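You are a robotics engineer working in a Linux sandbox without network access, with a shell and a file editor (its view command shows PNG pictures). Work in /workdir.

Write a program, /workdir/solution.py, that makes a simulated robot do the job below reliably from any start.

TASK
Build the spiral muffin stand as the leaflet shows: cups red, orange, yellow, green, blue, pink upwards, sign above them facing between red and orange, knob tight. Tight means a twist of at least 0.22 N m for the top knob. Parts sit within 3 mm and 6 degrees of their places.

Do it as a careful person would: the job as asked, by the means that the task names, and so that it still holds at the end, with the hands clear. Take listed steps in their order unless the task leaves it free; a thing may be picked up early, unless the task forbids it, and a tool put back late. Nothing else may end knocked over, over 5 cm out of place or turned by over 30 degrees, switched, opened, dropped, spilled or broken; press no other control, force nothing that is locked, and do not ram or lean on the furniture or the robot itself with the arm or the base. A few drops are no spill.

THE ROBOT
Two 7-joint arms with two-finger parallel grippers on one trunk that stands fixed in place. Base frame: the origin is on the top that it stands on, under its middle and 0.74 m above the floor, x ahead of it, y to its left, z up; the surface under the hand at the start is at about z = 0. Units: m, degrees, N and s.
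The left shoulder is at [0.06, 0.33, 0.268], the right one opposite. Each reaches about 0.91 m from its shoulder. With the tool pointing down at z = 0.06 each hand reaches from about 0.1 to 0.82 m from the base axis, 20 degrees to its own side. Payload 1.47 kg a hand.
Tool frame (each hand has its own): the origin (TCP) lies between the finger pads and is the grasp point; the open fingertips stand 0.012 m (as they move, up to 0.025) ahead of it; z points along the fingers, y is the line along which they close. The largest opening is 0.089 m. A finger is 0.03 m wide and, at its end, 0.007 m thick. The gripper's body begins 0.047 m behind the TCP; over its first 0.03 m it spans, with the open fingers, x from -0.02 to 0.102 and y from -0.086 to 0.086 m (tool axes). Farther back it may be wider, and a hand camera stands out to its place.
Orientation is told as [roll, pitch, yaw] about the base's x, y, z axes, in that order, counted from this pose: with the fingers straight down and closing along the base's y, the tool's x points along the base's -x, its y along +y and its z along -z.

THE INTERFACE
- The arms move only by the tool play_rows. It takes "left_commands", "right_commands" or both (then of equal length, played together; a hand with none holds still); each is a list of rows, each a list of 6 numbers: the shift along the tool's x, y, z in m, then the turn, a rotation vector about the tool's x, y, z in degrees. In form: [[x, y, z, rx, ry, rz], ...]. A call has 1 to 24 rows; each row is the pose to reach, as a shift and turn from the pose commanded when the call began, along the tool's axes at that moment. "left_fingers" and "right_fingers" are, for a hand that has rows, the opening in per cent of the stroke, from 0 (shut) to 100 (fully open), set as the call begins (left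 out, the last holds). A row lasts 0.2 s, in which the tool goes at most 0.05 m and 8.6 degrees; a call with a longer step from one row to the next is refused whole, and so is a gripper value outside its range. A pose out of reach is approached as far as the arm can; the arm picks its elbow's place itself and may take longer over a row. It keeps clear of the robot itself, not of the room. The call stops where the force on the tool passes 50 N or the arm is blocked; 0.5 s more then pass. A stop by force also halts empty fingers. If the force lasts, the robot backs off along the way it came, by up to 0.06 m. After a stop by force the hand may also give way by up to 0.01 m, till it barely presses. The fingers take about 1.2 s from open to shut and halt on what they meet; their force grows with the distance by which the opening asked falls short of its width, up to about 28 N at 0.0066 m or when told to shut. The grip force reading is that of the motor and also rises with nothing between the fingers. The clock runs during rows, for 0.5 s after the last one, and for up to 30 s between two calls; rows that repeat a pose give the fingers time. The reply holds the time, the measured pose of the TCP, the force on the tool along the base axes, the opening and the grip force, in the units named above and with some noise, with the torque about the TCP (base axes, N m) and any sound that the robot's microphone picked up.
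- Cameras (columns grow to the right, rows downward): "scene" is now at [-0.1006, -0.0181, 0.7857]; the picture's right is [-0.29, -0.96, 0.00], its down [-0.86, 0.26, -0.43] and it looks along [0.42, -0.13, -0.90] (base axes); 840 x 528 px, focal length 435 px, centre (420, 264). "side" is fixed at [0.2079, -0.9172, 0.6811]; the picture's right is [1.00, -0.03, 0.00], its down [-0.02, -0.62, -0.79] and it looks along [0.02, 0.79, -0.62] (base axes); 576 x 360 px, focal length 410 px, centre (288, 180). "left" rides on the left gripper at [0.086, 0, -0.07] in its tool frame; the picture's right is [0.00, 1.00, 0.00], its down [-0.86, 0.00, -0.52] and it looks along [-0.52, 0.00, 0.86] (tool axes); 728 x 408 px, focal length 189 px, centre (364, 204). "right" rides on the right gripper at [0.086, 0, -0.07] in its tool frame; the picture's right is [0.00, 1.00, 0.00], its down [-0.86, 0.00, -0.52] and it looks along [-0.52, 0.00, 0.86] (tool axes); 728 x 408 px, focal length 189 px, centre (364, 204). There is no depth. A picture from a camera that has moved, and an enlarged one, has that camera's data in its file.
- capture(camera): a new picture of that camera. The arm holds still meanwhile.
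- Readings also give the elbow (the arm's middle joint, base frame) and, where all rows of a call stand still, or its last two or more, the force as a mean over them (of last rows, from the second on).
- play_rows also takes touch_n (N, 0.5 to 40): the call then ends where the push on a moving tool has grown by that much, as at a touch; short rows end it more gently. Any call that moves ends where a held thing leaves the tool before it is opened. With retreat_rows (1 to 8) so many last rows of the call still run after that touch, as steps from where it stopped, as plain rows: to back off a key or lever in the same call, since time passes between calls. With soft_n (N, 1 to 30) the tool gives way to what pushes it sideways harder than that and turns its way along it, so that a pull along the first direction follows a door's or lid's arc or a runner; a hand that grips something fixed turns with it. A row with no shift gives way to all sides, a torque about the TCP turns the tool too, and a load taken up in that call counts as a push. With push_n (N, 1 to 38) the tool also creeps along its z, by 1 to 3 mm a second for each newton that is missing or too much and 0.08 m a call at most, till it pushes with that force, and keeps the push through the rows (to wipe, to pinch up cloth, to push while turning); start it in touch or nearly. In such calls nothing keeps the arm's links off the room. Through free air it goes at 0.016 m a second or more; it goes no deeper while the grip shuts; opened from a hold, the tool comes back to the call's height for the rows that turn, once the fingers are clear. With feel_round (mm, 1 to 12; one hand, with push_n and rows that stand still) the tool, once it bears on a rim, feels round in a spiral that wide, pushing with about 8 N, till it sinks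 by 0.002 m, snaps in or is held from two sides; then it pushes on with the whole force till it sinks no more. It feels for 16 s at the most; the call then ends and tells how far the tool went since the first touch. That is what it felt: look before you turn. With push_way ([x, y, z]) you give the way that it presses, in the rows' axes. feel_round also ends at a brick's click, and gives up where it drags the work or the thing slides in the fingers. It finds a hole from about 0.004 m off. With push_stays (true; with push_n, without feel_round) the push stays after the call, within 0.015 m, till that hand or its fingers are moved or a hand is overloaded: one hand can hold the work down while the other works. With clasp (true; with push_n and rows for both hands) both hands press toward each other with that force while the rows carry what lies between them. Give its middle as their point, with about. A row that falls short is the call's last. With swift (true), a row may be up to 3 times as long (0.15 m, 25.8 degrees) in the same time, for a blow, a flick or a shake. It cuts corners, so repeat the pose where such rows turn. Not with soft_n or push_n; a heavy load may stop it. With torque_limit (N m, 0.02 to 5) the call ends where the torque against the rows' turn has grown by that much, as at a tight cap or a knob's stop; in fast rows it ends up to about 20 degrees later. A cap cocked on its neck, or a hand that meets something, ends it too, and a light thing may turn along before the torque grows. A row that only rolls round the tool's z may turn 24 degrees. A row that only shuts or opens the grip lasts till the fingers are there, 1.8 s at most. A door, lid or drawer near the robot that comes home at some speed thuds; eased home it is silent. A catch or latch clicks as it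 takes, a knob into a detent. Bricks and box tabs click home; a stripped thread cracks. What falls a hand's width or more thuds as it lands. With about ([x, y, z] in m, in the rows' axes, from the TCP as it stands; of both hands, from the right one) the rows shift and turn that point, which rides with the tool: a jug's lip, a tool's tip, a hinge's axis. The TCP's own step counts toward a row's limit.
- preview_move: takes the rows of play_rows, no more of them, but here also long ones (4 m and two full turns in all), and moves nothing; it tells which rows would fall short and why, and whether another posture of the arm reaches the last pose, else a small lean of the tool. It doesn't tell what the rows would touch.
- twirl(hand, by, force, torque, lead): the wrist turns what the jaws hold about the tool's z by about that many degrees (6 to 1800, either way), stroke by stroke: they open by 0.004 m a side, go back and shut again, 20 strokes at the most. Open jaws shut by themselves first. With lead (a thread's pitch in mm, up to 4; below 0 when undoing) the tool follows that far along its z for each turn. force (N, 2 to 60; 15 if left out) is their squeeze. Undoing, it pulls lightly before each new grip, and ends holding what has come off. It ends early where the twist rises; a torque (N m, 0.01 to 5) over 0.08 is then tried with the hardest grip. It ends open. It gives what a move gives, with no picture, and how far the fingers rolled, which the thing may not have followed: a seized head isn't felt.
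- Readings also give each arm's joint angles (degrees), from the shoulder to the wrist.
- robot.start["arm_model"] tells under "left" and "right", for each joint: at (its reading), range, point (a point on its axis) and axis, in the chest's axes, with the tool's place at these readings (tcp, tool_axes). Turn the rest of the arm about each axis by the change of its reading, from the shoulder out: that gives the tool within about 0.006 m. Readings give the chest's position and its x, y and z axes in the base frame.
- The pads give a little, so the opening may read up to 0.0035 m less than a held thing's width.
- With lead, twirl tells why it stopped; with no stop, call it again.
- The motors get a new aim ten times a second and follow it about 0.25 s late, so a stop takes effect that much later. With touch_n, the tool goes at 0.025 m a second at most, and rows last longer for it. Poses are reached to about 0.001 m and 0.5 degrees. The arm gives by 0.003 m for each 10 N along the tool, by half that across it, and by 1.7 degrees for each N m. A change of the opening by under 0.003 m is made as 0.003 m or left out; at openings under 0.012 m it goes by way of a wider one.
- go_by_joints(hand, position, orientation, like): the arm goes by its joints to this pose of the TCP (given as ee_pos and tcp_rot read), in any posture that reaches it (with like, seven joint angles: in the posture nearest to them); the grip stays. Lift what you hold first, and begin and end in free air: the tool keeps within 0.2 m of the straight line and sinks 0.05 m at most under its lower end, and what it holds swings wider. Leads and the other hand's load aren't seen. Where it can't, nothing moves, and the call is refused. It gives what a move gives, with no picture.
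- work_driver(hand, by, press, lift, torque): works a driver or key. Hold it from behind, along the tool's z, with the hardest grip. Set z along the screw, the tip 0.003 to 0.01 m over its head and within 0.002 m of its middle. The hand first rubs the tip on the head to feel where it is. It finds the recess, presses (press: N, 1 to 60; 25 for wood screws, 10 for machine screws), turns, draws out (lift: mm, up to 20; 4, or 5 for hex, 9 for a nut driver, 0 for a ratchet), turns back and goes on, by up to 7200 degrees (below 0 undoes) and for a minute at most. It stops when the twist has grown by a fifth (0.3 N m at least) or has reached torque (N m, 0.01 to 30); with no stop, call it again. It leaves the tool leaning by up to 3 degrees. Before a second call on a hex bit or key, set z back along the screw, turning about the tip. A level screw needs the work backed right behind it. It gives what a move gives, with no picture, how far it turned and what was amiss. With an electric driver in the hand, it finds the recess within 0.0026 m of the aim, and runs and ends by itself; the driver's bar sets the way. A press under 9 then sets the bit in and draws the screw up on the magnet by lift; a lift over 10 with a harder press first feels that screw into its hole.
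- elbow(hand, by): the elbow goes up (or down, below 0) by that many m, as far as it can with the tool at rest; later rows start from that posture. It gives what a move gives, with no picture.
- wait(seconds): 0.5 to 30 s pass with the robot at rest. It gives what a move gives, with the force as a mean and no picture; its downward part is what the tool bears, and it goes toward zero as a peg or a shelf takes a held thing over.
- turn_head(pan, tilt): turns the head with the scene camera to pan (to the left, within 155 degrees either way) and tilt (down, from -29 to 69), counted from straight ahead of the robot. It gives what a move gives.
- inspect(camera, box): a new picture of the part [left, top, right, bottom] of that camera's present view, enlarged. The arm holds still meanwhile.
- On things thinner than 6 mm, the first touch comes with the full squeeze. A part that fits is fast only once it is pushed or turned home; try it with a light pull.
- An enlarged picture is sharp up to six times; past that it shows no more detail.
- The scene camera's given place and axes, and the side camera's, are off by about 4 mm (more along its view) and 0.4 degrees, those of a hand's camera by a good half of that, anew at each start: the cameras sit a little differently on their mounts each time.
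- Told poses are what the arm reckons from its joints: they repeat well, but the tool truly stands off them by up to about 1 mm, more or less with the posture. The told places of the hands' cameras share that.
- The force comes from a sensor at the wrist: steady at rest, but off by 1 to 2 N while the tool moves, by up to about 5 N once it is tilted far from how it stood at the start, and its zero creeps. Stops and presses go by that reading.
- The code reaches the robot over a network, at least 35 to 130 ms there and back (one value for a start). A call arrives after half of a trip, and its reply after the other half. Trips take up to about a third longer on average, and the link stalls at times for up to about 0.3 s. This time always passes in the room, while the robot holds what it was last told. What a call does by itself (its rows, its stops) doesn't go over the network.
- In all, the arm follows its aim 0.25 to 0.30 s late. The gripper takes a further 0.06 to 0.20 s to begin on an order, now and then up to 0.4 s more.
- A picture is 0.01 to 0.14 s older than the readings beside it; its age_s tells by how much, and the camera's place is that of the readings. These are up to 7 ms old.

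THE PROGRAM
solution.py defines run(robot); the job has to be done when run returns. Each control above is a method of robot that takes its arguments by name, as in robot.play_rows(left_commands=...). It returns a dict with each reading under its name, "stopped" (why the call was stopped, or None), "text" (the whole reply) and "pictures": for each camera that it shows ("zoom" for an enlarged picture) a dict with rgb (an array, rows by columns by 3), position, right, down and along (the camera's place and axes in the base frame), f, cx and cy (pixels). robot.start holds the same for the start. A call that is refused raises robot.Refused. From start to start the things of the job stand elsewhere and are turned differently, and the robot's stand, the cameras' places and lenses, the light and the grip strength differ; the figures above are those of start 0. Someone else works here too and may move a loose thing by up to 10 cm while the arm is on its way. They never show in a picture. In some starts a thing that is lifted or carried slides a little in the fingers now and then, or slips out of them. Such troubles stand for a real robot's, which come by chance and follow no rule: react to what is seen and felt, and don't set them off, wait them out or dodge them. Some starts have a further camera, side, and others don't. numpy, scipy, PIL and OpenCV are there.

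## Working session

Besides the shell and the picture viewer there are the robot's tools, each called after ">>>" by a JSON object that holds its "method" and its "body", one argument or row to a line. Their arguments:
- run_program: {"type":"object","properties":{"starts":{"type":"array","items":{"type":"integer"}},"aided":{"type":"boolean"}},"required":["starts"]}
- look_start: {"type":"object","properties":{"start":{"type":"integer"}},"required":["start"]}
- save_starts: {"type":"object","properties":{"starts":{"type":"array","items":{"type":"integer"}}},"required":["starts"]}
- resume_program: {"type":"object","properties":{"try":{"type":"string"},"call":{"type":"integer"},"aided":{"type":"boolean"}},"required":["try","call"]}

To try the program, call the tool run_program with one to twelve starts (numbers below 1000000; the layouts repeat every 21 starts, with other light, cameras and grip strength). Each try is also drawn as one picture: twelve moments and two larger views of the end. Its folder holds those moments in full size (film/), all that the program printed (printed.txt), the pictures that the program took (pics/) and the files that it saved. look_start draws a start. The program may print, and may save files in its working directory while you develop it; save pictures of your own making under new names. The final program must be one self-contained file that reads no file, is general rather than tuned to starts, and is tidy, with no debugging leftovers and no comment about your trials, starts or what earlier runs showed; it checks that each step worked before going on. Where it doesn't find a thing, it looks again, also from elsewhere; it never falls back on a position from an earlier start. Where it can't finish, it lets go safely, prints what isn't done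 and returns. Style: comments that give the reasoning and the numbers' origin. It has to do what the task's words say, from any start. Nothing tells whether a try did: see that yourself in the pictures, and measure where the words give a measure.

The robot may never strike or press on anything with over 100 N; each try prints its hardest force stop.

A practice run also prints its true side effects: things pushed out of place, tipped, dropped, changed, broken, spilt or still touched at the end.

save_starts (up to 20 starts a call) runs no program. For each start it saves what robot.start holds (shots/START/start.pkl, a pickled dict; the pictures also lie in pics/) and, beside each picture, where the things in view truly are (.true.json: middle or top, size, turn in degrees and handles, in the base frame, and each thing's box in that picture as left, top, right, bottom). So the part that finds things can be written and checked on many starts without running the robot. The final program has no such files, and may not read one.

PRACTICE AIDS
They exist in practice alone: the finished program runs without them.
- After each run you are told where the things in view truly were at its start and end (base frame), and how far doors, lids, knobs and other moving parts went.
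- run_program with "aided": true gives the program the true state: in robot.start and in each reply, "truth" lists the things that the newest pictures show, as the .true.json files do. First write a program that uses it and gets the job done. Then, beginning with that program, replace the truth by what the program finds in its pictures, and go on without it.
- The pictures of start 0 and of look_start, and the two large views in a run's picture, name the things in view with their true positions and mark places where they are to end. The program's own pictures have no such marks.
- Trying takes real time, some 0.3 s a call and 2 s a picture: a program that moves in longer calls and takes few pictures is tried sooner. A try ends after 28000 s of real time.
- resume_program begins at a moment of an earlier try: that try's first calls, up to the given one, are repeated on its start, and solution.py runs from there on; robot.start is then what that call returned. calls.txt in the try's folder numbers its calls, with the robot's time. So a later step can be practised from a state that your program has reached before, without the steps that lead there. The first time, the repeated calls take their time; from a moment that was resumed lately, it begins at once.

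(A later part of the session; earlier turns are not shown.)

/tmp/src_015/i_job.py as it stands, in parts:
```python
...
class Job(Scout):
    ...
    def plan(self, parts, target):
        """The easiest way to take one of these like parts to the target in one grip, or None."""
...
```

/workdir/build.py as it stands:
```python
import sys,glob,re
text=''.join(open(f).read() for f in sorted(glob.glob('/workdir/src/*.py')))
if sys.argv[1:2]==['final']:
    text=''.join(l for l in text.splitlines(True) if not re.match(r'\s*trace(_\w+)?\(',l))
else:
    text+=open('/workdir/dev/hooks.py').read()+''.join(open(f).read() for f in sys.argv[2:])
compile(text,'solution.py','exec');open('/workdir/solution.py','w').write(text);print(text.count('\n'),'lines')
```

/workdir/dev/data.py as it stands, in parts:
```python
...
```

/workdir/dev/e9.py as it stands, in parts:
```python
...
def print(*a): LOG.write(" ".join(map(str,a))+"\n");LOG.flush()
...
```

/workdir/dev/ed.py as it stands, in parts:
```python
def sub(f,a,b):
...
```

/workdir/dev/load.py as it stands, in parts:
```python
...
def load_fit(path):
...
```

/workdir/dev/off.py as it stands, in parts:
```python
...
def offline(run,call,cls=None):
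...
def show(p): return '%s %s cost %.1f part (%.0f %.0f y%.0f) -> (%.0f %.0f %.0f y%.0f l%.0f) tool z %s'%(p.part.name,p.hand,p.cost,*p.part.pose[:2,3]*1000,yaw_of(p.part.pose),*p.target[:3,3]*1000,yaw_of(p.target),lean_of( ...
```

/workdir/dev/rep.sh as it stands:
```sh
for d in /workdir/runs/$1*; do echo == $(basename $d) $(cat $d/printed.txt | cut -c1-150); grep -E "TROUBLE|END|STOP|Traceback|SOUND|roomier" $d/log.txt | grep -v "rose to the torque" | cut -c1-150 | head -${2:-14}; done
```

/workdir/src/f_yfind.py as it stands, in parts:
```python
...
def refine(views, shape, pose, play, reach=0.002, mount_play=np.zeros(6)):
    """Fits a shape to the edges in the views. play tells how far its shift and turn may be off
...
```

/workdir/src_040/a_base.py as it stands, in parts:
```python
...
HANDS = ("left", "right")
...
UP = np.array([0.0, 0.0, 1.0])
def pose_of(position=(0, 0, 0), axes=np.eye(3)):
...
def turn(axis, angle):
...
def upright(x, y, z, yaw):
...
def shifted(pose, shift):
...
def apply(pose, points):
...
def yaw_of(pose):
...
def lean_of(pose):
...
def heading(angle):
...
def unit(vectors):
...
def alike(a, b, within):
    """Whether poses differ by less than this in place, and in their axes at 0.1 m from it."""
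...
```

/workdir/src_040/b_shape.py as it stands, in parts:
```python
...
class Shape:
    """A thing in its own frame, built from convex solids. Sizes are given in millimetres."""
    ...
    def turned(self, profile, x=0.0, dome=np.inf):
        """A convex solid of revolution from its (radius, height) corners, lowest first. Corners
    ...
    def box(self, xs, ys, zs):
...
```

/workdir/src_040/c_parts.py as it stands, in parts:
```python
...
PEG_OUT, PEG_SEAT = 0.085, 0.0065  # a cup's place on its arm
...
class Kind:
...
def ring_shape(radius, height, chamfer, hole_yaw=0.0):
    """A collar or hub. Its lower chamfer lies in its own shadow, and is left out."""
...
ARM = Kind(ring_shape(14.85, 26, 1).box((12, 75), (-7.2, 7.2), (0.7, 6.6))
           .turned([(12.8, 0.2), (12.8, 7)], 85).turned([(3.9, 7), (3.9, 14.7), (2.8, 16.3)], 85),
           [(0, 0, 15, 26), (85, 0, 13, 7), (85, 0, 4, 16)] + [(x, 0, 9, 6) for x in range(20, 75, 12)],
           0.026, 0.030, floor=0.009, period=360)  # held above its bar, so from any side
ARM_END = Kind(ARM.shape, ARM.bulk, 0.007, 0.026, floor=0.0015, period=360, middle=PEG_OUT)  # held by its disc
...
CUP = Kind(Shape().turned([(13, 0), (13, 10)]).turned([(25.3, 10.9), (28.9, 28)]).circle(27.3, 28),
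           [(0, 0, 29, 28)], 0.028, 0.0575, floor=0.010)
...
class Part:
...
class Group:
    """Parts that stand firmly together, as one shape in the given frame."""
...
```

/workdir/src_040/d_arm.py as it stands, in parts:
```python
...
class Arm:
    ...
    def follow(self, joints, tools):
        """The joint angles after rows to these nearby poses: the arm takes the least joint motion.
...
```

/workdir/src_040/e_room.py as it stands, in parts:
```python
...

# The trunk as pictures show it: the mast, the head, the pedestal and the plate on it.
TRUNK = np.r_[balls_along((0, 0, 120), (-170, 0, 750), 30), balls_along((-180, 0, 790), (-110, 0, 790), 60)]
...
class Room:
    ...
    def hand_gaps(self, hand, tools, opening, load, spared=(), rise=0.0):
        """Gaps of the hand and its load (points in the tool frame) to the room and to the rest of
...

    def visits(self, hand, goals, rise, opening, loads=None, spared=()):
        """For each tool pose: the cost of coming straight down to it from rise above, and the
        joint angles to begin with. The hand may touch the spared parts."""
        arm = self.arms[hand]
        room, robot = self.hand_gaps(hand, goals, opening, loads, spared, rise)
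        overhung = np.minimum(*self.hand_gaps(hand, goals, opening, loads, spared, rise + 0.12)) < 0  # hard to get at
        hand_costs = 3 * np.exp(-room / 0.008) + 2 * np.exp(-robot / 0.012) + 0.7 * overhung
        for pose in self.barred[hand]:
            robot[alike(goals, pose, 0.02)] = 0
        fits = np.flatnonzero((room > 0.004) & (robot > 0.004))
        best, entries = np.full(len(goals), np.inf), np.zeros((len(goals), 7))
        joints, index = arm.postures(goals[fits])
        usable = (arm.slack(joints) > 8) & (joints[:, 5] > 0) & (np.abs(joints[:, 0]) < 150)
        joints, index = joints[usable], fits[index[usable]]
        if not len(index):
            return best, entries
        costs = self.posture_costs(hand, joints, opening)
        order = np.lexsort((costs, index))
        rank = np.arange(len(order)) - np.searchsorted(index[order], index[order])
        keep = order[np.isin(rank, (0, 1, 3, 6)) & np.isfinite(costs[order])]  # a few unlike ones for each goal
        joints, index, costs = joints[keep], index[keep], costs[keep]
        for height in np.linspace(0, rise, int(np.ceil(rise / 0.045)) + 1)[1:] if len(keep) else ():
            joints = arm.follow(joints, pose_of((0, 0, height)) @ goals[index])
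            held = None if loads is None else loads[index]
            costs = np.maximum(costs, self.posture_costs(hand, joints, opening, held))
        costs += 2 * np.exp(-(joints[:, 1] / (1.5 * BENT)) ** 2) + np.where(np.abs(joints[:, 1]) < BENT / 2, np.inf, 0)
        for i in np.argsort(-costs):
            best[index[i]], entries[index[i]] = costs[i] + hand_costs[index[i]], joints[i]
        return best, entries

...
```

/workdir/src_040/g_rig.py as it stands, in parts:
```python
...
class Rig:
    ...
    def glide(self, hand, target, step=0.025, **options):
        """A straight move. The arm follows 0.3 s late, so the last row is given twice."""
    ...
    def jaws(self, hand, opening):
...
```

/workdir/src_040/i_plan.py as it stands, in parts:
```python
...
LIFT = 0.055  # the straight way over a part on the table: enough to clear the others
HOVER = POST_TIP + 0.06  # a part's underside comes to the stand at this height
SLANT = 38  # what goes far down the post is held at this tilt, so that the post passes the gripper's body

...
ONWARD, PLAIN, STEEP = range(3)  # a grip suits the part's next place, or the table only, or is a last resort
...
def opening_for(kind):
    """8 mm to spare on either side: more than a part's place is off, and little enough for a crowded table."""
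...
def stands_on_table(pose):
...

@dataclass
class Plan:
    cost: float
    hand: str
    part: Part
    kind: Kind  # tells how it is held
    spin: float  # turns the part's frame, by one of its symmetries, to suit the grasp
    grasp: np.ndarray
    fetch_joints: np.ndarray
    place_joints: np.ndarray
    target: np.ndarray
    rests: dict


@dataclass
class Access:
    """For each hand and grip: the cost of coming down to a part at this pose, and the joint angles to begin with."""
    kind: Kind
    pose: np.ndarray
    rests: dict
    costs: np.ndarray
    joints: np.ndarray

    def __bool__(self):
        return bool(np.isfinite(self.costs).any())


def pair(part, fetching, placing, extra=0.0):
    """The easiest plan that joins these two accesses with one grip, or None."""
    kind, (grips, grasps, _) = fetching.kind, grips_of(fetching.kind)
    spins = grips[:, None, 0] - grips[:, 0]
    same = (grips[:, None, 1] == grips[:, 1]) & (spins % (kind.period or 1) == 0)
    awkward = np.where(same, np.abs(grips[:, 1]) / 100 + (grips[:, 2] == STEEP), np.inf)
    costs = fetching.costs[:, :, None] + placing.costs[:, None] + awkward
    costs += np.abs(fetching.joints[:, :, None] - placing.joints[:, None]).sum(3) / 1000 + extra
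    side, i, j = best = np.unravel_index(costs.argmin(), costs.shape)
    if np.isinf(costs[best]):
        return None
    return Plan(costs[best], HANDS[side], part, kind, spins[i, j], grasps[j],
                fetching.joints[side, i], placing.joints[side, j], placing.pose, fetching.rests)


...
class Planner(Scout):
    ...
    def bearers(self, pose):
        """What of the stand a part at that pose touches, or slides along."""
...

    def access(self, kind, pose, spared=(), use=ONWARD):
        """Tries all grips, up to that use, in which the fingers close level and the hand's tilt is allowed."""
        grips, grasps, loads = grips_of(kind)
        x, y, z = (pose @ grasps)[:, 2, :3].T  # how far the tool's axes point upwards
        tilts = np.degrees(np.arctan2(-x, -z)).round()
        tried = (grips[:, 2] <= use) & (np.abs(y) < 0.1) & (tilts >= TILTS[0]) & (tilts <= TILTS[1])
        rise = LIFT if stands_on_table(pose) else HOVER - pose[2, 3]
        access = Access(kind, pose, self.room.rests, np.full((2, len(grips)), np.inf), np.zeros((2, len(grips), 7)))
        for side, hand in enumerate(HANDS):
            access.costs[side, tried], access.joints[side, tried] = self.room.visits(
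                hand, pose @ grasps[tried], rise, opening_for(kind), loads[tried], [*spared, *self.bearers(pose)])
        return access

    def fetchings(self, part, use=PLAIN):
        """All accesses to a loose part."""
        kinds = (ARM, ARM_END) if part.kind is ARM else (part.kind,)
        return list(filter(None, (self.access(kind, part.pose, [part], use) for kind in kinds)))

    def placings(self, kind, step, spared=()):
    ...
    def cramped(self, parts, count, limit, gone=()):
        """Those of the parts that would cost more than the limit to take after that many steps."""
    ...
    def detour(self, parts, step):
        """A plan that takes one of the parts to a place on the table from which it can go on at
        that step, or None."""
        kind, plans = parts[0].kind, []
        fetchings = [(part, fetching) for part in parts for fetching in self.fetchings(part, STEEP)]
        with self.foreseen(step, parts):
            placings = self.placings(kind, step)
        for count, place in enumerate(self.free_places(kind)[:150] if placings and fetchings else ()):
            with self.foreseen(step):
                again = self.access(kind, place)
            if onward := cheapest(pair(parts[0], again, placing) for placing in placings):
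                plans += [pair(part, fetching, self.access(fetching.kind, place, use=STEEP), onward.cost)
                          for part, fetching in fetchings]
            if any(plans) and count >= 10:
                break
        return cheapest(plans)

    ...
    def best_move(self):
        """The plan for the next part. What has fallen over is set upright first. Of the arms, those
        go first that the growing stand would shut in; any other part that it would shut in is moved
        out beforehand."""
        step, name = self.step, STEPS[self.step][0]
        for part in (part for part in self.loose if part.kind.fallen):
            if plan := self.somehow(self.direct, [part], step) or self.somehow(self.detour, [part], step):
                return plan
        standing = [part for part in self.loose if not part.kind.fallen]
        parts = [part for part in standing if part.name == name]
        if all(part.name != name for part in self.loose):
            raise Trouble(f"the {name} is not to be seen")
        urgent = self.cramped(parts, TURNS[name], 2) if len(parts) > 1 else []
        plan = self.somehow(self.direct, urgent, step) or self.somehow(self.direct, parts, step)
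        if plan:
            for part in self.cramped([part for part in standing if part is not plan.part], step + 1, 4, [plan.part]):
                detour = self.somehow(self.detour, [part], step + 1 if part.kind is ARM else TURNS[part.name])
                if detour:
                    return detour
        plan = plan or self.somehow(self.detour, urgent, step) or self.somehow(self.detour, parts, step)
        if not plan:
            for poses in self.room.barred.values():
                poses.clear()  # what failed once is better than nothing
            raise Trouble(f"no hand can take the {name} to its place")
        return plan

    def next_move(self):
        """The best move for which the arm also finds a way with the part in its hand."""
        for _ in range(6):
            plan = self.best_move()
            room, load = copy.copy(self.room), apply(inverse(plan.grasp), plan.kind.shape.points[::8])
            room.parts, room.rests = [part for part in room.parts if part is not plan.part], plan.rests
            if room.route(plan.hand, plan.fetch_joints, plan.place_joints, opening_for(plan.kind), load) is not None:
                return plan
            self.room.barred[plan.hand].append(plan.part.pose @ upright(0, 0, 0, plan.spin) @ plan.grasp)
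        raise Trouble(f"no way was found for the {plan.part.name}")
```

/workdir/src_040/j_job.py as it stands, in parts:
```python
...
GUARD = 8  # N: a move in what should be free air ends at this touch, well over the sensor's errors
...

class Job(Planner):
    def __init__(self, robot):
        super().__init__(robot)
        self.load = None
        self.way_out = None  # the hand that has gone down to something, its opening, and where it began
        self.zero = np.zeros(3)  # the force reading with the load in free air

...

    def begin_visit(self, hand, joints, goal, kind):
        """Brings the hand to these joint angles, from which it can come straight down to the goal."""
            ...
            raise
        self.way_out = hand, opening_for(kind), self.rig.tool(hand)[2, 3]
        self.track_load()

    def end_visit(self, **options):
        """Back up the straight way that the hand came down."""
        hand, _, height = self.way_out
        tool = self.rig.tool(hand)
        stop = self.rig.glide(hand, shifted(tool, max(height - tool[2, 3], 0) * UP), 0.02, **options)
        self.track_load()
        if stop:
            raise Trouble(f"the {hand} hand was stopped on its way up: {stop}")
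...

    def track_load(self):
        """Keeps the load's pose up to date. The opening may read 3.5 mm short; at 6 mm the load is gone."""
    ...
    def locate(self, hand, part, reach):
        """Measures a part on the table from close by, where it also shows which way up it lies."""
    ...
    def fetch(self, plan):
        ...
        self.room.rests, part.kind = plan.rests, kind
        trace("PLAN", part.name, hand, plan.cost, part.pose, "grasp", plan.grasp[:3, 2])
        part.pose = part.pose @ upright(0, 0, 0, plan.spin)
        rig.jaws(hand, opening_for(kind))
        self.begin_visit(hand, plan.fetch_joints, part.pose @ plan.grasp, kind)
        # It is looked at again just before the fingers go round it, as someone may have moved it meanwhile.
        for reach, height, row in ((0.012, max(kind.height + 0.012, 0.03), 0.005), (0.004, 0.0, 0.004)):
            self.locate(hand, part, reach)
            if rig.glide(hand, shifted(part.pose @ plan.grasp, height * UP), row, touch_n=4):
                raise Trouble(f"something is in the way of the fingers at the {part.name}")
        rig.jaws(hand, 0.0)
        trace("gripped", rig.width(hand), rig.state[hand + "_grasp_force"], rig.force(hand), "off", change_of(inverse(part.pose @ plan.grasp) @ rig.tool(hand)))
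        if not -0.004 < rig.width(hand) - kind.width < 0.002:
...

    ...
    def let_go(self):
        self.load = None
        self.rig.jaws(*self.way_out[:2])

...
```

View /tmp/a.png

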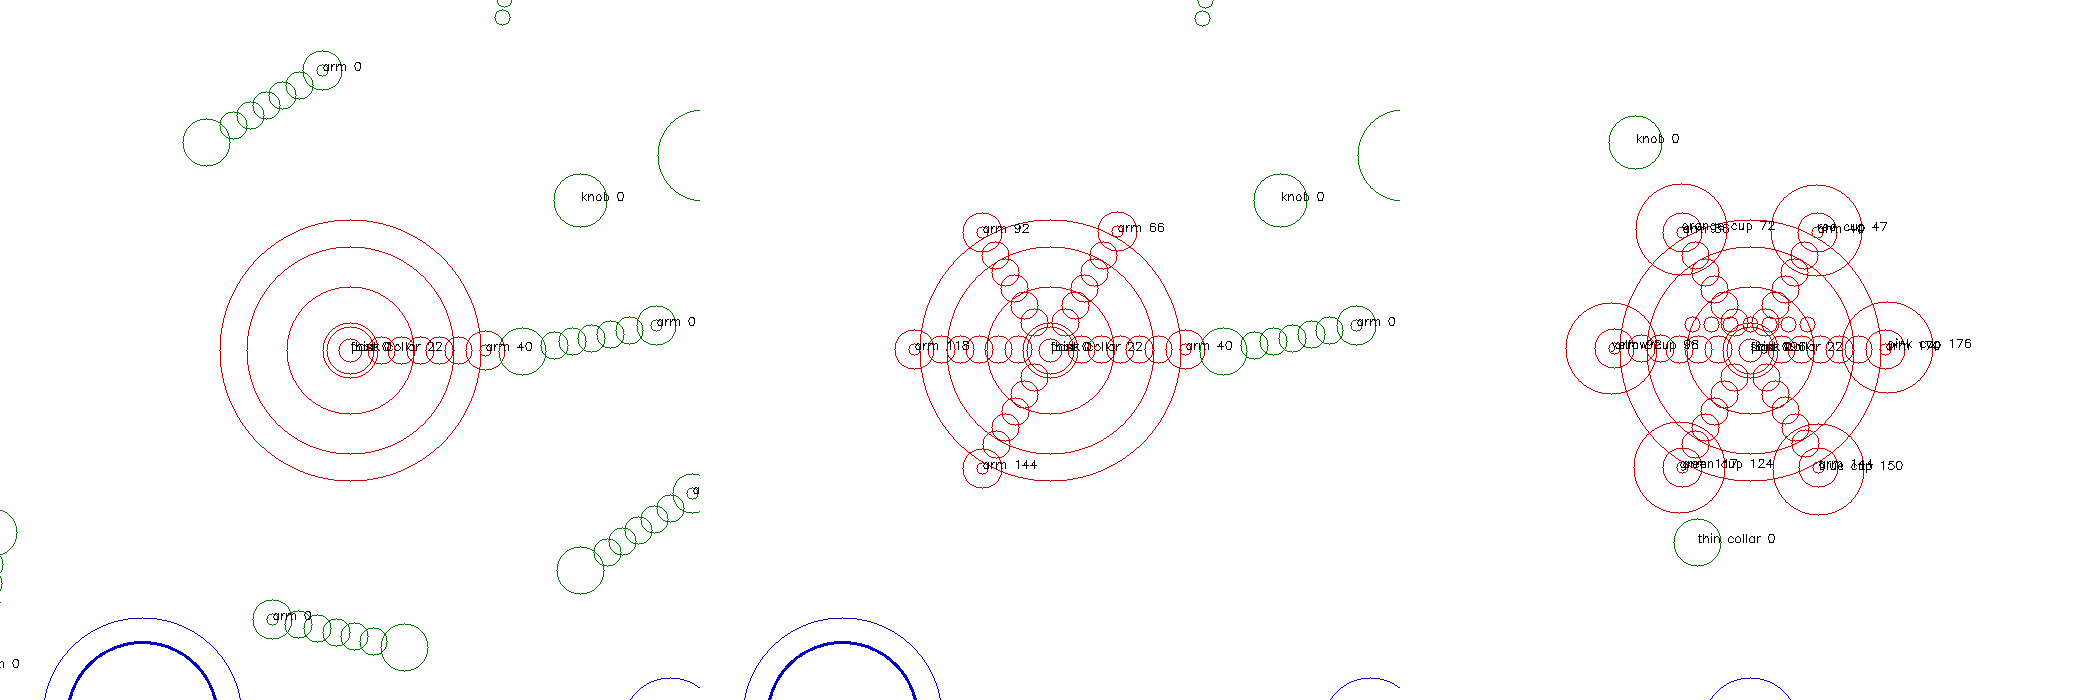

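```bash
cd /workdir; python - <<'E'
exec(open('/workdir/dev/ed.py').read())
sub('e_room.py','''# The trunk as pictures show it''','''def backed(tools, back):
    """Tool poses shifted level and square to the fingers' closing line, by back towards the camera's side."""
    tools = tools.copy()
    tools[..., :2, 3] += back * unit(tools[..., :2, 0])
    return tools


# The trunk as pictures show it''')
sub('e_room.py','''    def visits(self, hand, goals, rise, opening, loads=None, spared=()):
        """For each tool pose: the cost of coming straight down to it from rise above, and the
        joint angles to begin with. The hand may touch the spared parts."""
        arm = self.arms[hand]
        room, robot = self.hand_gaps(hand, goals, opening, loads, spared, rise)
        overhung = np.minimum(*self.hand_gaps(hand, goals, opening, loads, spared, rise + 0.12)) < 0  # hard to get at
        hand_costs = 3 * np.exp(-room / 0.008) + 2 * np.exp(-robot / 0.012) + 0.7 * overhung
        for pose in self.barred[hand]:
            robot[alike(goals, pose, 0.02)] = 0
''','''    def visits(self, hand, goals, rise, opening, loads=None, spared=(), back=0.0):
        """For each tool pose: the cost of coming straight down to it from rise above, and the
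        joint angles to begin with. The hand may touch the spared parts. With back it comes down
        that far beside the goal and slides in; its load may then lie against something at first."""
        arm, landings = self.arms[hand], backed(goals, back)
        room, robot = self.hand_gaps(hand, landings, opening, loads, spared, rise)
        for share in (0, 0.25, 0.5, 0.75) if back else ():
            sliding = self.hand_gaps(hand, backed(goals, share * back), opening, loads if share else None, spared)
            room, robot = np.minimum((room, robot), sliding)
        overhung = np.minimum(*self.hand_gaps(hand, landings, opening, loads, spared, rise + 0.12)) < 0
        hand_costs = 3 * np.exp(-room / 0.008) + 2 * np.exp(-robot / 0.012) + 0.7 * overhung + 25 * abs(back)
        for pose in self.barred[hand]:
            robot[alike(landings, pose, 0.02)] = 0
''')
sub('e_room.py','''        for height in np.linspace(0, rise, int(np.ceil(rise / 0.045)) + 1)[1:] if len(keep) else ():
            joints = arm.follow(joints, pose_of((0, 0, height)) @ goals[index])
''','''        for height in np.linspace(0, rise, int(np.ceil(rise / 0.045)) + 1)[0 if back else 1:] if len(keep) else ():
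            joints = arm.follow(joints, pose_of((0, 0, height)) @ landings[index])
''')
sub('i_plan.py','''    grasp: np.ndarray
    fetch_joints: np.ndarray
    place_joints: np.ndarray
    target: np.ndarray
    rests: dict
''','''    grasp: np.ndarray
    back: float  # the hand comes down this far beside the part
    fetch_joints: np.ndarray
    place_joints: np.ndarray
    target: np.ndarray
    rests: dict

    def landing(self):
        return backed(self.part.pose @ upright(0, 0, 0, self.spin) @ self.grasp, self.back)
''')
sub('i_plan.py','''    pose: np.ndarray
    rests: dict
    costs: np.ndarray
''','''    pose: np.ndarray
    back: float
    rests: dict
    costs: np.ndarray
''')
sub('i_plan.py','''spins[i, j], grasps[j],
''','''spins[i, j], grasps[j], fetching.back,
''')
sub('i_plan.py','''    def access(self, kind, pose, spared=(), use=ONWARD):
        """Tries all grips, up to that use, in which the fingers close level and the hand's tilt is allowed."""
''','''    def access(self, kind, pose, spared=(), use=ONWARD, back=0.0):
        """Tries all grips, up to that use, in which the fingers close level and the hand's tilt is
        allowed. A hand that slides in from the side does so fingers first."""
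''')
sub('i_plan.py','''        rise = LIFT if stands_on_table(pose) else HOVER - pose[2, 3]
        access = Access(kind, pose, self.room.rests, np.full((2, len(grips)), np.inf), np.zeros((2, len(grips), 7)))
        for side, hand in enumerate(HANDS):
            access.costs[side, tried], access.joints[side, tried] = self.room.visits(
                hand, pose @ grasps[tried], rise, opening_for(kind), loads[tried], [*spared, *self.bearers(pose)])
        return access

    def fetchings(self, part, use=PLAIN):
        """All accesses to a loose part."""
        kinds = (ARM, ARM_END) if part.kind is ARM else (part.kind,)
        return list(filter(None, (self.access(kind, part.pose, [part], use) for kind in kinds)))
''','''        tried &= tilts * back >= 0
        rise, spared = LIFT if stands_on_table(pose) else HOVER - pose[2, 3], [*spared, *self.bearers(pose)]
        costs, joints = np.full((2, len(grips)), np.inf), np.zeros((2, len(grips), 7))
        for side, hand in enumerate(HANDS if tried.any() else ()):
            costs[side, tried], joints[side, tried] = self.room.visits(
                hand, pose @ grasps[tried], rise, opening_for(kind), loads[tried], spared, back)
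        return Access(kind, pose, back, self.room.rests, costs, joints)

    def fetchings(self, part, use=PLAIN):
        """All accesses to a loose part. As a last resort it is drawn out sideways from under an overhang."""
        kinds, found = (ARM, ARM_END) if part.kind is ARM else (part.kind,), []
        for backs in ((0.0,), (0.04, -0.04), (0.08, -0.08))[:3 if use == STEEP else 1]:
            if all(fetching.costs.min() > CRAMPED for fetching in found):
                found += [self.access(kind, part.pose, [part], use, back) for kind in kinds for back in backs]
        return list(filter(None, found))
''')
sub('i_plan.py','''SLANT = 38 ''','''CRAMPED = 4  # a visit costs about 1 with room all round, and this much with several gaps near their margins
SLANT = 38 ''')
sub('i_plan.py','''            for part in self.cramped([part for part in standing if part is not plan.part], step + 1, 4, [plan.part]):
''','''            waiting = [part for part in standing if part is not plan.part]
            for part in self.cramped(waiting, step + 1, CRAMPED, [plan.part]):
''')
sub('i_plan.py','''                plans += [pair(part, fetching, self.access(fetching.kind, place, use=STEEP), onward.cost)
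                          for part, fetching in fetchings]
''','''                downs = {held: self.access(held, place, use=STEEP) for held in {each.kind for _, each in fetchings}}
                plans += [pair(part, fetching, downs[fetching.kind], onward.cost) for part, fetching in fetchings]
''')
sub('i_plan.py','''.append(plan.part.pose @ upright(0, 0, 0, plan.spin) @ plan.grasp)''','''.append(plan.landing())''')
sub('j_job.py','''        self.way_out = None  # the hand that has gone down to something, its opening, and where it began
''','''        self.way_out = None  # the Visit that a hand is on
''')
sub('j_job.py','''class Job(Planner):''','''@dataclass
class Visit:
    """A hand's way down to something, which it also has to leave by."""
    hand: str
    opening: float
    entry: np.ndarray  # the tool's pose where it began
    sideways: bool  # whether it slides in from the side at the lower end


class Job(Planner):''')
sub('j_job.py','''    def begin_visit(self, hand, joints, goal, kind):''','''    def begin_visit(self, hand, joints, goal, kind, sideways=False):''')
sub('j_job.py','''        self.way_out = hand, opening_for(kind), self.rig.tool(hand)[2, 3]
''','''        self.way_out = Visit(hand, opening_for(kind), self.rig.tool(hand), sideways)
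''')
sub('j_job.py','''        """Back up the straight way that the hand came down."""
        hand, _, height = self.way_out
        tool = self.rig.tool(hand)
        stop = self.rig.glide(hand, shifted(tool, max(height - tool[2, 3], 0) * UP), 0.02, **options)
        self.track_load()
''','''        """Back the way that the hand came: out sideways and 3 mm off the table, if need be, and straight up."""
        hand, entry, stop = self.way_out.hand, self.way_out.entry, None
        tool = self.rig.tool(hand)
        if self.way_out.sideways:
            tool = shifted(backed(tool, (entry - tool)[:2, 3] @ unit(tool[:2, 0])), 0.003 * UP)
            stop = self.rig.glide(hand, tool, 0.005, touch_n=GUARD)
        stop = stop or self.rig.glide(hand, shifted(tool, max(entry[2, 3] - tool[2, 3], 0) * UP), 0.02, **options)
        self.track_load()
''')
sub('j_job.py','''        part.pose = part.pose @ upright(0, 0, 0, plan.spin)
        rig.jaws(hand, opening_for(kind))
        self.begin_visit(hand, plan.fetch_joints, part.pose @ plan.grasp, kind)
        # It is looked at again just before the fingers go round it, as someone may have moved it meanwhile.
        for reach, height, row in ((0.012, max(kind.height + 0.012, 0.03), 0.005), (0.004, 0.0, 0.004)):
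            self.locate(hand, part, reach)
            if rig.glide(hand, shifted(part.pose @ plan.grasp, height * UP), row, touch_n=4):
''','''        rig.jaws(hand, opening_for(kind))
        self.begin_visit(hand, plan.fetch_joints, plan.landing(), kind, bool(plan.back))
        part.pose = part.pose @ upright(0, 0, 0, plan.spin)
        # It is looked at again just before the fingers go round it, as someone may have moved it meanwhile.
        over = 0.0 if plan.back else max(kind.height + 0.012, 0.03)
        for reach, back, height, row in ((0.012, plan.back, over, 0.005), (0.004, 0.0, 0.0, 0.004)):
            self.locate(hand, part, reach)
            if rig.glide(hand, shifted(backed(part.pose @ plan.grasp, back), height * UP), row, touch_n=4):
''')
sub('j_job.py','''plan.grasp[:3, 2])''','''plan.grasp[:3, 2], "back", plan.back)''')
sub('j_job.py','''        self.rig.jaws(*self.way_out[:2])''','''        self.rig.jaws(self.way_out.hand, self.way_out.opening)''')
E
grep -n "way_out" src/*.py dev/*.py | cut -c1-150; cat > /tmp/q.py <<'E'
exec(open('/workdir/dev/off.py').read())
import time
for run,call in (('040_start70',243),('040_start70',426),('040_start81',763)):
    J=offline(run,call);t=time.time()
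    try: p=J.next_move();print(show(p),p.back,p.kind is ARM_END,'%.0fs'%(time.time()-t))
    except Trouble as e: print(e,time.time()-t)
E
python /tmp/q.py
```

```text
src/j_job.py:35:        self.way_out = None  # the Visit that a hand is on
src/j_job.py:50:        self.way_out = Visit(hand, opening_for(kind), self.rig.tool(hand), sideways)
src/j_job.py:55:        hand, entry, stop = self.way_out.hand, self.way_out.entry, None
src/j_job.py:57:        if self.way_out.sideways:
src/j_job.py:64:        self.way_out = None
src/j_job.py:262:        self.rig.jaws(self.way_out.hand, self.way_out.opening)
src/j_job.py:368:            if self.way_out and self.load:
src/j_job.py:370:        if self.way_out:
arm left cost 3.5 part (289 92 y-79) -> (480 -160 0 y60 l0) tool z [-0.17  0.   -0.98] 0.04 True 27s
arm right cost 3.6 part (289 92 y-79) -> (520 -80 0 y-120 l0) tool z [ 0.  0. -1.] -0.04 True 20s
thin collar left cost 8.8 part (170 33 y20) -> (520 -40 0 y0 l0) tool z [ 0.16  0.59 -0.79] 0.04 False 21s
```

```bash
cd /workdir; python build.py dev
```

```text
2260 lines
```

>>> {"method": "run_program", "body": {
  "starts": [70,66,52,48],
  "aided": true
}}

```text
start 70: the program ran to its end; ended at 1564 s after 1007 calls; force stops 0; side effects: none; picture: runs/041_start70/film.png
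truly, at the start (base frame, m): stand foot middle [0.29, 0.2, 0.122], turned -90.0 degrees; thick collar middle [0.482, 0.161, 0.009], turned -81.0 degrees; stand arm middle [0.134, 0.427, 0.013], turned 175.0 degrees; red muffin cup middle [0.307, -0.145, 0.014], turned -90.0 degrees; stand arm middle [0.178, 0.334, 0.013], turned -164.0 degrees; orange muffin cup middle [0.43, 0.486, 0.014], turned -52.0 degrees; stand arm middle [0.443, 0.254, 0.013], turned -58.0 degrees; yellow muffin cup middle [0.413, -0.021, 0.014], turned -108.0 degrees; stand arm middle [0.113, 0.207, 0.013], turned 78.0 degrees; green muffin cup middle [0.154, 0.501, 0.014], turned -101.0 degrees; stand arm middle [0.176, 0.022, 0.013], turned -55.0 degrees; blue muffin cup middle [0.091, -0.085, 0.014], turned -99.0 degrees; stand arm middle [0.286, 0.03, 0.013], turned -80.0 degrees; pink muffin cup middle [0.332, 0.461, 0.014], turned -76.0 degrees; name sign middle [0.533, 0.083, 0.013], turned 40.0 degrees; thin collar middle [0.339, 0.585, 0.004], turned 25.0 degrees
truly, at the end (base frame, m): stand foot middle [0.29, 0.2, 0.122], turned -90.0 degrees; thick collar middle [0.29, 0.199, 0.031], turned 31.0 degrees; stand arm middle [0.254, 0.179, 0.182], turned -150.0 degrees; red muffin cup middle [0.291, 0.115, 0.061], turned 15.0 degrees; stand arm middle [0.291, 0.158, 0.053], turned -89.0 degrees; orange muffin cup middle [0.364, 0.158, 0.087], turned -122.0 degrees; stand arm middle [0.254, 0.22, 0.156], turned 150.0 degrees; yellow muffin cup middle [0.363, 0.243, 0.113], turned -32.0 degrees; stand arm middle [0.289, 0.241, 0.13], turned 90.0 degrees; green muffin cup middle [0.289, 0.284, 0.138], turned -164.0 degrees; stand arm middle [0.326, 0.221, 0.104], turned 31.0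 degrees; blue muffin cup middle [0.217, 0.242, 0.164], turned -69.0 degrees; stand arm middle [0.326, 0.179, 0.079], turned -29.0 degrees; pink muffin cup middle [0.216, 0.157, 0.19], turned 163.0 degrees; name sign middle [0.291, 0.198, 0.207], turned 30.0 degrees; thin collar middle [0.29, 0.2, 0.224], turned 150.0 degrees
The muffin stand is built.

start 66: the program ran to its end; ended at 1481 s after 974 calls; force stops 0; side effects: none; picture: runs/041_start66/film.png
truly, at the start (base frame, m): stand foot middle [0.325, 0.221, 0.122], turned 5.0 degrees; thick collar middle [0.463, -0.052, 0.009], turned 99.0 degrees; stand arm middle [0.15, 0.287, 0.013], turned 89.0 degrees; red muffin cup middle [0.304, -0.202, 0.014], turned -104.0 degrees; stand arm middle [0.154, 0.051, 0.013], turned 3.0 degrees; orange muffin cup middle [0.402, 0.361, 0.014], turned -75.0 degrees; stand arm middle [0.46, 0.119, 0.013], turned -75.0 degrees; yellow muffin cup middle [0.419, -0.217, 0.014], turned -96.0 degrees; stand arm middle [0.283, -0.08, 0.013], turned -33.0 degrees; green muffin cup middle [0.153, 0.429, 0.014], turned -89.0 degrees; stand arm middle [0.192, -0.269, 0.013], turned -166.0 degrees; blue muffin cup middle [0.13, -0.094, 0.014], turned -121.0 degrees; stand arm middle [0.292, 0.056, 0.013], turned -43.0 degrees; pink muffin cup middle [0.241, 0.376, 0.014], turned -59.0 degrees; name sign middle [0.376, -0.076, 0.013], turned 100.0 degrees; thin collar middle [0.144, 0.194, 0.004], turned -45.0 degrees
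truly, at the end (base frame, m): stand foot middle [0.325, 0.221, 0.122], turned 5.0 degrees; thick collar middle [0.326, 0.221, 0.031], turned 65.0 degrees; stand arm middle [0.342, 0.259, 0.13], turned 65.0 degrees; red muffin cup middle [0.29, 0.144, 0.061], turned 141.0 degrees; stand arm middle [0.301, 0.255, 0.156], turned 125.0 degrees; orange muffin cup middle [0.374, 0.152, 0.087], turned 171.0 degrees; stand arm middle [0.284, 0.218, 0.182], turned -175.0 degrees; yellow muffin cup middle [0.41, 0.229, 0.113], turned -74.0 degrees; stand arm middle [0.349, 0.188, 0.079], turned -55.0 degrees; green muffin cup middle [0.361, 0.298, 0.138], turned -69.0 degrees; stand arm middle [0.366, 0.225, 0.104], turned 5.0 degrees; blue muffin cup middle [0.277, 0.291, 0.164], turned -41.0 degrees; stand arm middle [0.308, 0.184, 0.053], turned -115.0 degrees; pink muffin cup middle [0.241, 0.214, 0.19], turned 139.0 degrees; name sign middle [0.326, 0.22, 0.207], turned 5.0 degrees; thin collar middle [0.326, 0.221, 0.224], turned 5.0 degrees
The muffin stand is built.

start 52: the program ran to its end; ended at 1335 s after 848 calls; force stops 0; side effects: none; picture: runs/041_start52/film.png
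truly, at the start (base frame, m): stand foot middle [0.259, 0.234, 0.122], turned -88.0 degrees; thick collar middle [0.298, 0.375, 0.009], turned -120.0 degrees; stand arm middle [0.15, 0.447, 0.013], turned -107.0 degrees; red muffin cup middle [0.308, -0.094, 0.014], turned -108.0 degrees; stand arm middle [0.429, 0.156, 0.013], turned 93.0 degrees; orange muffin cup middle [0.396, 0.436, 0.014], turned 105.0 degrees; stand arm middle [0.183, 0.565, 0.013], turned 166.0 degrees; yellow muffin cup middle [0.414, -0.12, 0.014], turned -71.0 degrees; stand arm middle [0.126, 0.058, 0.013], turned 18.0 degrees; green muffin cup middle [0.225, 0.492, 0.014], turned -90.0 degrees; stand arm middle [0.259, 0.031, 0.013], turned -110.0 degrees; blue muffin cup middle [0.173, -0.122, 0.014], turned -98.0 degrees; stand arm middle [0.609, 0.116, 0.013], turned -58.0 degrees; pink muffin cup middle [0.305, 0.506, 0.014], turned -88.0 degrees; name sign middle [0.445, -0.005, 0.013], turned -89.0 degrees; thin collar middle [0.379, 0.303, 0.004], turned -153.0 degrees
truly, at the end (base frame, m): stand foot middle [0.259, 0.234, 0.122], turned -88.0 degrees; thick collar middle [0.259, 0.234, 0.031], turned -89.0 degrees; stand arm middle [0.258, 0.275, 0.156], turned 91.0 degrees; red muffin cup middle [0.188, 0.189, 0.061], turned -92.0 degrees; stand arm middle [0.294, 0.256, 0.13], turned 32.0 degrees; orange muffin cup middle [0.262, 0.149, 0.087], turned 106.0 degrees; stand arm middle [0.296, 0.215, 0.104], turned -28.0 degrees; yellow muffin cup middle [0.334, 0.194, 0.113], turned -144.0 degrees; stand arm middle [0.223, 0.253, 0.182], turned 151.0 degrees; green muffin cup middle [0.331, 0.279, 0.138], turned -88.0 degrees; stand arm middle [0.224, 0.212, 0.053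], turned -148.0 degrees; blue muffin cup middle [0.257, 0.318, 0.164], turned -36.0 degrees; stand arm middle [0.261, 0.193, 0.079], turned -88.0 degrees; pink muffin cup middle [0.184, 0.274, 0.19], turned -103.0 degrees; name sign middle [0.258, 0.232, 0.208], turned -29.0 degrees; thin collar middle [0.259, 0.233, 0.224], turned -149.0 degrees
The muffin stand is built.

start 48: the program ran to its end; ended at 1368 s after 864 calls; force stops 0; side effects: none; picture: runs/041_start48/film.png
truly, at the start (base frame, m): stand foot middle [0.229, 0.098, 0.122], turned 175.0 degrees; thick collar middle [0.053, 0.217, 0.009], turned 4.0 degrees; stand arm middle [0.254, 0.242, 0.013], turned 175.0 degrees; red muffin cup middle [0.309, -0.19, 0.014], turned -101.0 degrees; stand arm middle [0.488, 0.256, 0.013], turned -49.0 degrees; orange muffin cup middle [0.439, 0.41, 0.014], turned 70.0 degrees; stand arm middle [0.395, 0.238, 0.013], turned 90.0 degrees; yellow muffin cup middle [0.417, -0.26, 0.014], turned 61.0 degrees; stand arm middle [0.144, -0.07, 0.013], turned 140.0 degrees; green muffin cup middle [0.18, 0.391, 0.014], turned -60.0 degrees; stand arm middle [0.111, -0.198, 0.013], turned -149.0 degrees; blue muffin cup middle [0.222, -0.182, 0.014], turned -104.0 degrees; stand arm middle [0.292, -0.056, 0.013], turned 148.0 degrees; pink muffin cup middle [0.328, 0.423, 0.014], turned 99.0 degrees; name sign middle [0.427, -0.127, 0.013], turned -101.0 degrees; thin collar middle [0.427, 0.041, 0.004], turned 104.0 degrees
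truly, at the end (base frame, m): stand foot middle [0.229, 0.098, 0.122], turned 175.0 degrees; thick collar middle [0.229, 0.098, 0.031], turned 115.0 degrees; stand arm middle [0.206, 0.064, 0.053], turned -125.0 degrees; red muffin cup middle [0.181, 0.028, 0.061], turned 134.0 degrees; stand arm middle [0.253, 0.132, 0.13], turned 55.0 degrees; orange muffin cup middle [0.265, 0.021, 0.087], turned 79.0 degrees; stand arm middle [0.247, 0.061, 0.079], turned -65.0 degrees; yellow muffin cup middle [0.314, 0.091, 0.113], turned 11.0 degrees; stand arm middle [0.212, 0.136, 0.156], turned 115.0 degrees; green muffin cup middle [0.278, 0.168, 0.138], turned -65.0 degrees; stand arm middle [0.188, 0.101, 0.182], turned 175.0 degrees; blue muffin cup middle [0.193, 0.175, 0.164], turned 161.0 degrees; stand arm middle [0.27, 0.095, 0.104], turned -5.0 degrees; pink muffin cup middle [0.145, 0.105, 0.19], turned 3.0 degrees; name sign middle [0.23, 0.096, 0.208], turned -5.0 degrees; thin collar middle [0.23, 0.098, 0.224], turned 115.0 degrees
The muffin stand is built.
```

```bash
cd /workdir; sh dev/rep.sh 041 2>&1 | cut -c1-200 | tail -40; grep -h "back [-0]*0.0[48]" runs/041*/log.txt; cat > /tmp/q.py <<'E'
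exec(open('/workdir/dev/load.py').read())
import glob,re
def centre(T,name,c):
    L=[t for t in T if name in t['name']]
    return min(L,key=lambda t:np.linalg.norm(np.array(t['centre'])-c)) if L else None
for d in sorted(glob.glob('runs/041*')):
    last=None
    for f in sorted(glob.glob(d+'/fit*.pkl')):
        D=pickle.load(open(f,'rb'))
        if not D.get('truth'): continue
        if D['tag'].startswith('line up') and 'cup' in D['tag']:
            name=D['tag'][8:].split()[0]+' muffin';v=D['views'][-1];eye=v['pose'][:3,3];p=D['pose']
            cup=[P for n,P in v['blockers'] if isinstance(n,str) and 'cup' in n][-1]
            c=apply(cup,(0,0,.014));tc=centre(D['truth'],name,c)
            a=apply(p,(0.0415-PEG_OUT,0,.013-PEG_SEAT));ta=centre(D['truth'],'arm',a)
            if tc is None or ta is None: print(f,'none');continue
            peg=np.array(ta['centre'])+(PEG_OUT-0.0415)*heading(ta['yaw'])+(PEG_SEAT-.013)*UP
            az=np.degrees(np.arctan2(*(eye-p[:3,3])[1::-1]));R=turn('z',az);el=np.degrees(np.arctan2((eye-p[:3,3])[2],np.hypot(*(eye-p[:3,3])[:2])))
            e1=(np.array(tc['centre'])-c)@R*1000;e2=(peg-p[:3,3])@R*1000
            print(f[5:],v['camera'][0],'el %.0f'%el,'cup',e1.round(1),'peg',e2.round(1),'rel',(e2-e1).round(1),'lean %.1f'%lean_of(cup),{k:v for k,v in tc.items() if k not in('name','centre','box','size')})
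E
python /tmp/q.py
```

```text
== 041_start48 The muffin stand is built.
 436.2 #293    STOP go_by_joints stopped (right hand): the held thing left the tool; the commanded pose is now the measured one
 436.2 #293 TROUBLE the right arm was stopped on its way: stopped (right hand): the held thing left the tool; the commanded pose is now the measured o
1367.7 #864 END real 2606 s
== 041_start52 The muffin stand is built.
1335.3 #848 END real 2605 s
== 041_start66 The muffin stand is built.
 373.7 #277 TROUBLE the arm has slid too far in the fingers
 589.2 #414 TROUBLE the arm does not lie as it was seen
1481.2 #974 END real 2707 s
== 041_start70 The muffin stand is built.
1028.4 #734    STOP go_by_joints stopped (left hand): the held thing left the tool; the commanded pose is now the measured one
1028.4 #734 TROUBLE the left arm was stopped on its way: stopped (left hand): the held thing left the tool; the commanded pose is now the measured one
1044.6 #754 TROUBLE no hand can take the thin collar to its place
1075.2 #777 TROUBLE no hand can take the thin collar to its place
1104.3 #800 TROUBLE no hand can take the thin collar to its place
1180.1 #844    STOP play_rows stopped in row 4 (left hand): the held thing left the tool; the commanded pose is now the measured one
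1180.1 #844 TROUBLE the thin collar slipped out of the fingers
1563.9 #1007 END real 2793 s
041_start48/fit076.pkl l el 50 cup [-1.6 -0.   0.1] peg [-2.2  0.7 -0.5] rel [-0.6  0.7 -0.6] lean 0.2 {'yaw': 134.0, 'tilt': 0, 'foot_top_z': [0.102, 0.13]}
041_start48/fit083.pkl l el 39 cup [-0.9  0.8  0. ] peg [-1.4  0.5 -1. ] rel [-0.5 -0.3 -1. ] lean 0.3 {'yaw': 79.0, 'tilt': 0, 'foot_top_z': [0.128, 0.156]}
041_start48/fit090.pkl r el 38 cup [ 0.4 -0.2 -0. ] peg [-0.3 -0.8 -1.3] rel [-0.7 -0.6 -1.3] lean 0.3 {'yaw': 11.0, 'tilt': 0, 'foot_top_z': [0.155, 0.183]}
041_start48/fit097.pkl l el 39 cup [ 0.2 -0.   0.8] peg [-1.8  0.9 -1.3] rel [-2.1  0.9 -2.2] lean 0.1 {'yaw': -65.0, 'tilt': 1, 'foot_top_z': [0.179, 0.208]}
041_start48/fit104.pkl l el 73 cup [ 1.  -0.1  0.3] peg [-0.5 -0.7 -1.2] rel [-1.5 -0.7 -1.6] lean 0.2 {'yaw': 161.0, 'tilt': 0, 'foot_top_z': [0.206, 0.234]}
041_start48/fit111.pkl l el 39 cup [-1.8 -0.2  0.4] peg [-2.4  0.  -0.6] rel [-0.5  0.2 -1. ] lean 0.2 {'yaw': 4.0, 'tilt': 0, 'foot_top_z': [0.23, 0.259]}
041_start52/fit078.pkl l el 44 cup [-0.2 -0.   0.6] peg [-0.9 -0.  -0. ] rel [-0.7  0.  -0.6] lean 0.3 {'yaw': -91.0, 'tilt': 0, 'foot_top_z': [0.102, 0.13]}
041_start52/fit085.pkl l el 50 cup [ 0.1 -0.3  0.3] peg [-1.3  0.6 -1.8] rel [-1.3  0.9 -2.1] lean 0.3 {'yaw': 106.0, 'tilt': 0, 'foot_top_z': [0.127, 0.156]}
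041_start52/fit092.pkl l el 50 cup [-0.6  0.   0.2] peg [-1.  -0.4 -1.8] rel [-0.5 -0.4 -2. ] lean 0.2 {'yaw': -144.0, 'tilt': 0, 'foot_top_z': [0.153, 0.182]}
041_start52/fit099.pkl l el 50 cup [-0.2 -0.6  0. ] peg [-1.7 -0.5 -1.1] rel [-1.5  0.1 -1.1] lean 0.3 {'yaw': -88.0, 'tilt': 0, 'foot_top_z': [0.179, 0.207]}
041_start52/fit106.pkl l el 44 cup [-0.2 -0.1 -0.2] peg [-1.5 -0.4 -0.8] rel [-1.3 -0.2 -0.6] lean 0.2 {'yaw': -37.0, 'tilt': 0, 'foot_top_z': [0.205, 0.234]}
041_start52/fit113.pkl l el 51 cup [ 0.3  0.4 -0.6] peg [-1.2 -0.6 -0.8] rel [-1.5 -0.9 -0.2] lean 0.2 {'yaw': -102.0, 'tilt': 0, 'foot_top_z': [0.231, 0.26]}
041_start66/fit089.pkl l el 50 cup [-0.3 -0.   0.5] peg [-0.7 -0.2 -0.8] rel [-0.4 -0.2 -1.3] lean 0.2 {'yaw': 141.0, 'tilt': 0, 'foot_top_z': [0.102, 0.13]}
041_start66/fit096.pkl l el 39 cup [0.6 0.6 0.4] peg [-1.4  0.1 -1.6] rel [-2.  -0.5 -2. ] lean 0.2 {'yaw': 170.0, 'tilt': 0, 'foot_top_z': [0.128, 0.156]}
041_start66/fit103.pkl l el 61 cup [ 0.5 -0.4  0.3] peg [-1.1  0.2 -0.8] rel [-1.7  0.5 -1.1] lean 0.4 {'yaw': -75.0, 'tilt': 0, 'foot_top_z': [0.153, 0.181]}
041_start66/fit110.pkl l el 39 cup [ 0.1 -0.2 -0.2] peg [-1.7 -0.9 -1.3] rel [-1.8 -0.8 -1. ] lean 0.2 {'yaw': -69.0, 'tilt': 0, 'foot_top_z': [0.179, 0.208]}
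041_start66/fit117.pkl l el 39 cup [-0.4 -0.4  0. ] peg [-1.  -0.2 -0.7] rel [-0.6  0.2 -0.7] lean 0.3 {'yaw': -41.0, 'tilt': 1, 'foot_top_z': [0.205, 0.234]}
041_start66/fit124.pkl l el 44 cup [-1.3  0.1 -0.3] peg [-2.3  0.2 -1. ] rel [-1.   0.1 -0.8] lean 0.2 {'yaw': 140.0, 'tilt': 0, 'foot_top_z': [0.231, 0.26]}
041_start70/fit074.pkl l el 50 cup [ 0.2 -0.   0.6] peg [-1.1  0.7 -0.5] rel [-1.3  0.8 -1.1] lean 1.2 {'yaw': 15.0, 'tilt': 1, 'foot_top_z': [0.101, 0.131]}
041_start70/fit081.pkl l el 62 cup [ 0.2 -0.1  1.1] peg [-0.4 -0.4  0.4] rel [-0.5 -0.3 -0.7] lean 0.3 {'yaw': -122.0, 'tilt': 0, 'foot_top_z': [0.128, 0.157]}
041_start70/fit088.pkl l el 50 cup [ 0.4 -0.8  0. ] peg [-0.6 -0.4 -0.7] rel [-1.   0.4 -0.7] lean 0.3 {'yaw': -33.0, 'tilt': 0, 'foot_top_z': [0.153, 0.181]}
041_start70/fit095.pkl l el 39 cup [ 0.4 -0.2  0.1] peg [-1.5 -0.1 -0.5] rel [-1.9  0.1 -0.6] lean 0.6 {'yaw': -161.0, 'tilt': 0, 'foot_top_z': [0.179, 0.207]}
041_start70/fit102.pkl l el 50 cup [ 0.1 -0.4  0.2] peg [-0.9  0.3 -0.2] rel [-1.   0.7 -0.4] lean 0.3 {'yaw': -70.0, 'tilt': 0, 'foot_top_z': [0.206, 0.234]}
041_start70/fit109.pkl l el 44 cup [-0.8 -0.2 -0.2] peg [-1.3 -0.1 -0.3] rel [-0.5  0.1 -0.1] lean 0.2 {'yaw': 164.0, 'tilt': 0, 'foot_top_z': [0.231, 0.26]}
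```

```bash
cd /workdir; cat > dev/peg.py <<'E'
exec(open('/workdir/dev/load.py').read())
import glob,re
def centre(T,name,c):
    L=[t for t in T if name in t['name']]
    return min(L,key=lambda t:np.linalg.norm(np.array(t['centre'])-c)) if L else None
C=[]
for f in sorted(glob.glob('runs/041*/fit*.pkl')):
    D=pickle.load(open(f,'rb'))
    if D['tag'].startswith('line up') and 'cup' in D['tag']:
        D=load_fit(f);name=D['tag'][8:].split()[0]+' muffin';v=D['views'][-1];eye=v.pose[:3,3];p=D['pose']
        cup=[P for n,P in v.blockers if n is CUP.shape][-1]
        c=apply(cup,(0,0,.014));tc=centre(D['truth'],name,c)
        a=apply(p,(0.0415-PEG_OUT,0,.013-PEG_SEAT));ta=centre(D['truth'],'arm',a)
        peg=np.array(ta['centre'])+(PEG_OUT-0.0415)*heading(ta['yaw'])+(PEG_SEAT-.013)*UP
        R=turn('z',np.degrees(np.arctan2(*(eye-p[:3,3])[1::-1])))
        z0=0.0465+0.026*round((p[2,3]-0.0465)/0.026)
        C.append((D['views'],upright(*p[:2,3],z0,yaw_of(p)),peg-(np.array(tc['centre'])-c),R))
def arm(hub=14.85,bar=7.2,disc=12.8,peg=3.9,top=7,lo=0.2,parts='hbdp',blo=.7,bhi=6.6):
    s=ring_shape(hub,26,1) if 'h' in parts else Shape()
    if 'b' in parts: s.box((12,75),(-bar,bar),(blo,bhi))
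    if 'd' in parts: s.turned([(disc,lo),(disc,top)],85)
    if 'p' in parts: s.turned([(peg,top),(peg,14.7),(2.8,16.3)],85)
    return Kind(s,[],0)
def test(tag,kind=ARM,play=(0.003,0.003,0.001,0,0,0.5),use=slice(0,2),dz=0):
    E=[]
    for V,frame,true,R in C:
        G=Group([Part('',kind,frame@upright(-PEG_OUT,0,-PEG_SEAT,0))],frame)
        p=refine(V[use],G,shifted(frame,dz*UP),np.array(play))[0];E.append((true-p[:3,3])@R*1000)
    print('%-28s'%tag,np.mean(E,0).round(2),np.std(E,0).round(2))
if __name__=='__main__':
    test('base');test('view0',use=slice(0,1));test('view1',use=slice(1,2))
    test('z tight',play=(0.003,0.003,0.0002,0,0,0.5));test('z free',play=(0.003,0.003,0.004,0,0,0.5))
    test('tilt',play=(0.003,0.003,0.001,0,1,0.5))
    test('dp',arm(parts='dp'));test('bdp',arm(parts='bdp'));test('hdp',arm(parts='hdp'));test('hb',arm(parts='hb'))
    test('design',arm(15,7.5,13,4));test('disc13',arm(disc=13));test('hub15',arm(hub=15));test('bar',arm(bar=7.5))
E
python dev/peg.py
```

```text
base                         [-1.13  0.03 -1.06] [0.56 0.52 0.53]
view0                        [-1.04  0.02 -1.22] [0.54 0.56 0.47]
view1                        [-1.47  0.03 -1.2 ] [0.71 0.5  0.52]
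z tight                      [-1.09  0.03 -0.98] [0.59 0.52 0.38]
z free                       [-1.21  0.03 -1.17] [0.62 0.52 0.88]
tilt                         [-0.96  0.03 -0.83] [0.56 0.52 0.64]
dp                           [-0.65  0.01 -0.46] [0.53 0.5  0.54]
bdp                          [-0.84  0.02 -0.71] [0.54 0.52 0.66]
hdp                          [-0.96  0.02 -0.87] [0.64 0.5  0.52]
hb                           [-1.67  0.13 -1.36] [0.77 0.74 0.63]
design                       [-0.68  0.02 -0.69] [0.55 0.52 0.56]
disc13                       [-0.78  0.03 -0.75] [0.59 0.53 0.52]
hub15                        [-1.11  0.02 -1.04] [0.56 0.52 0.54]
bar                          [-1.05  0.02 -0.99] [0.55 0.51 0.57]
```

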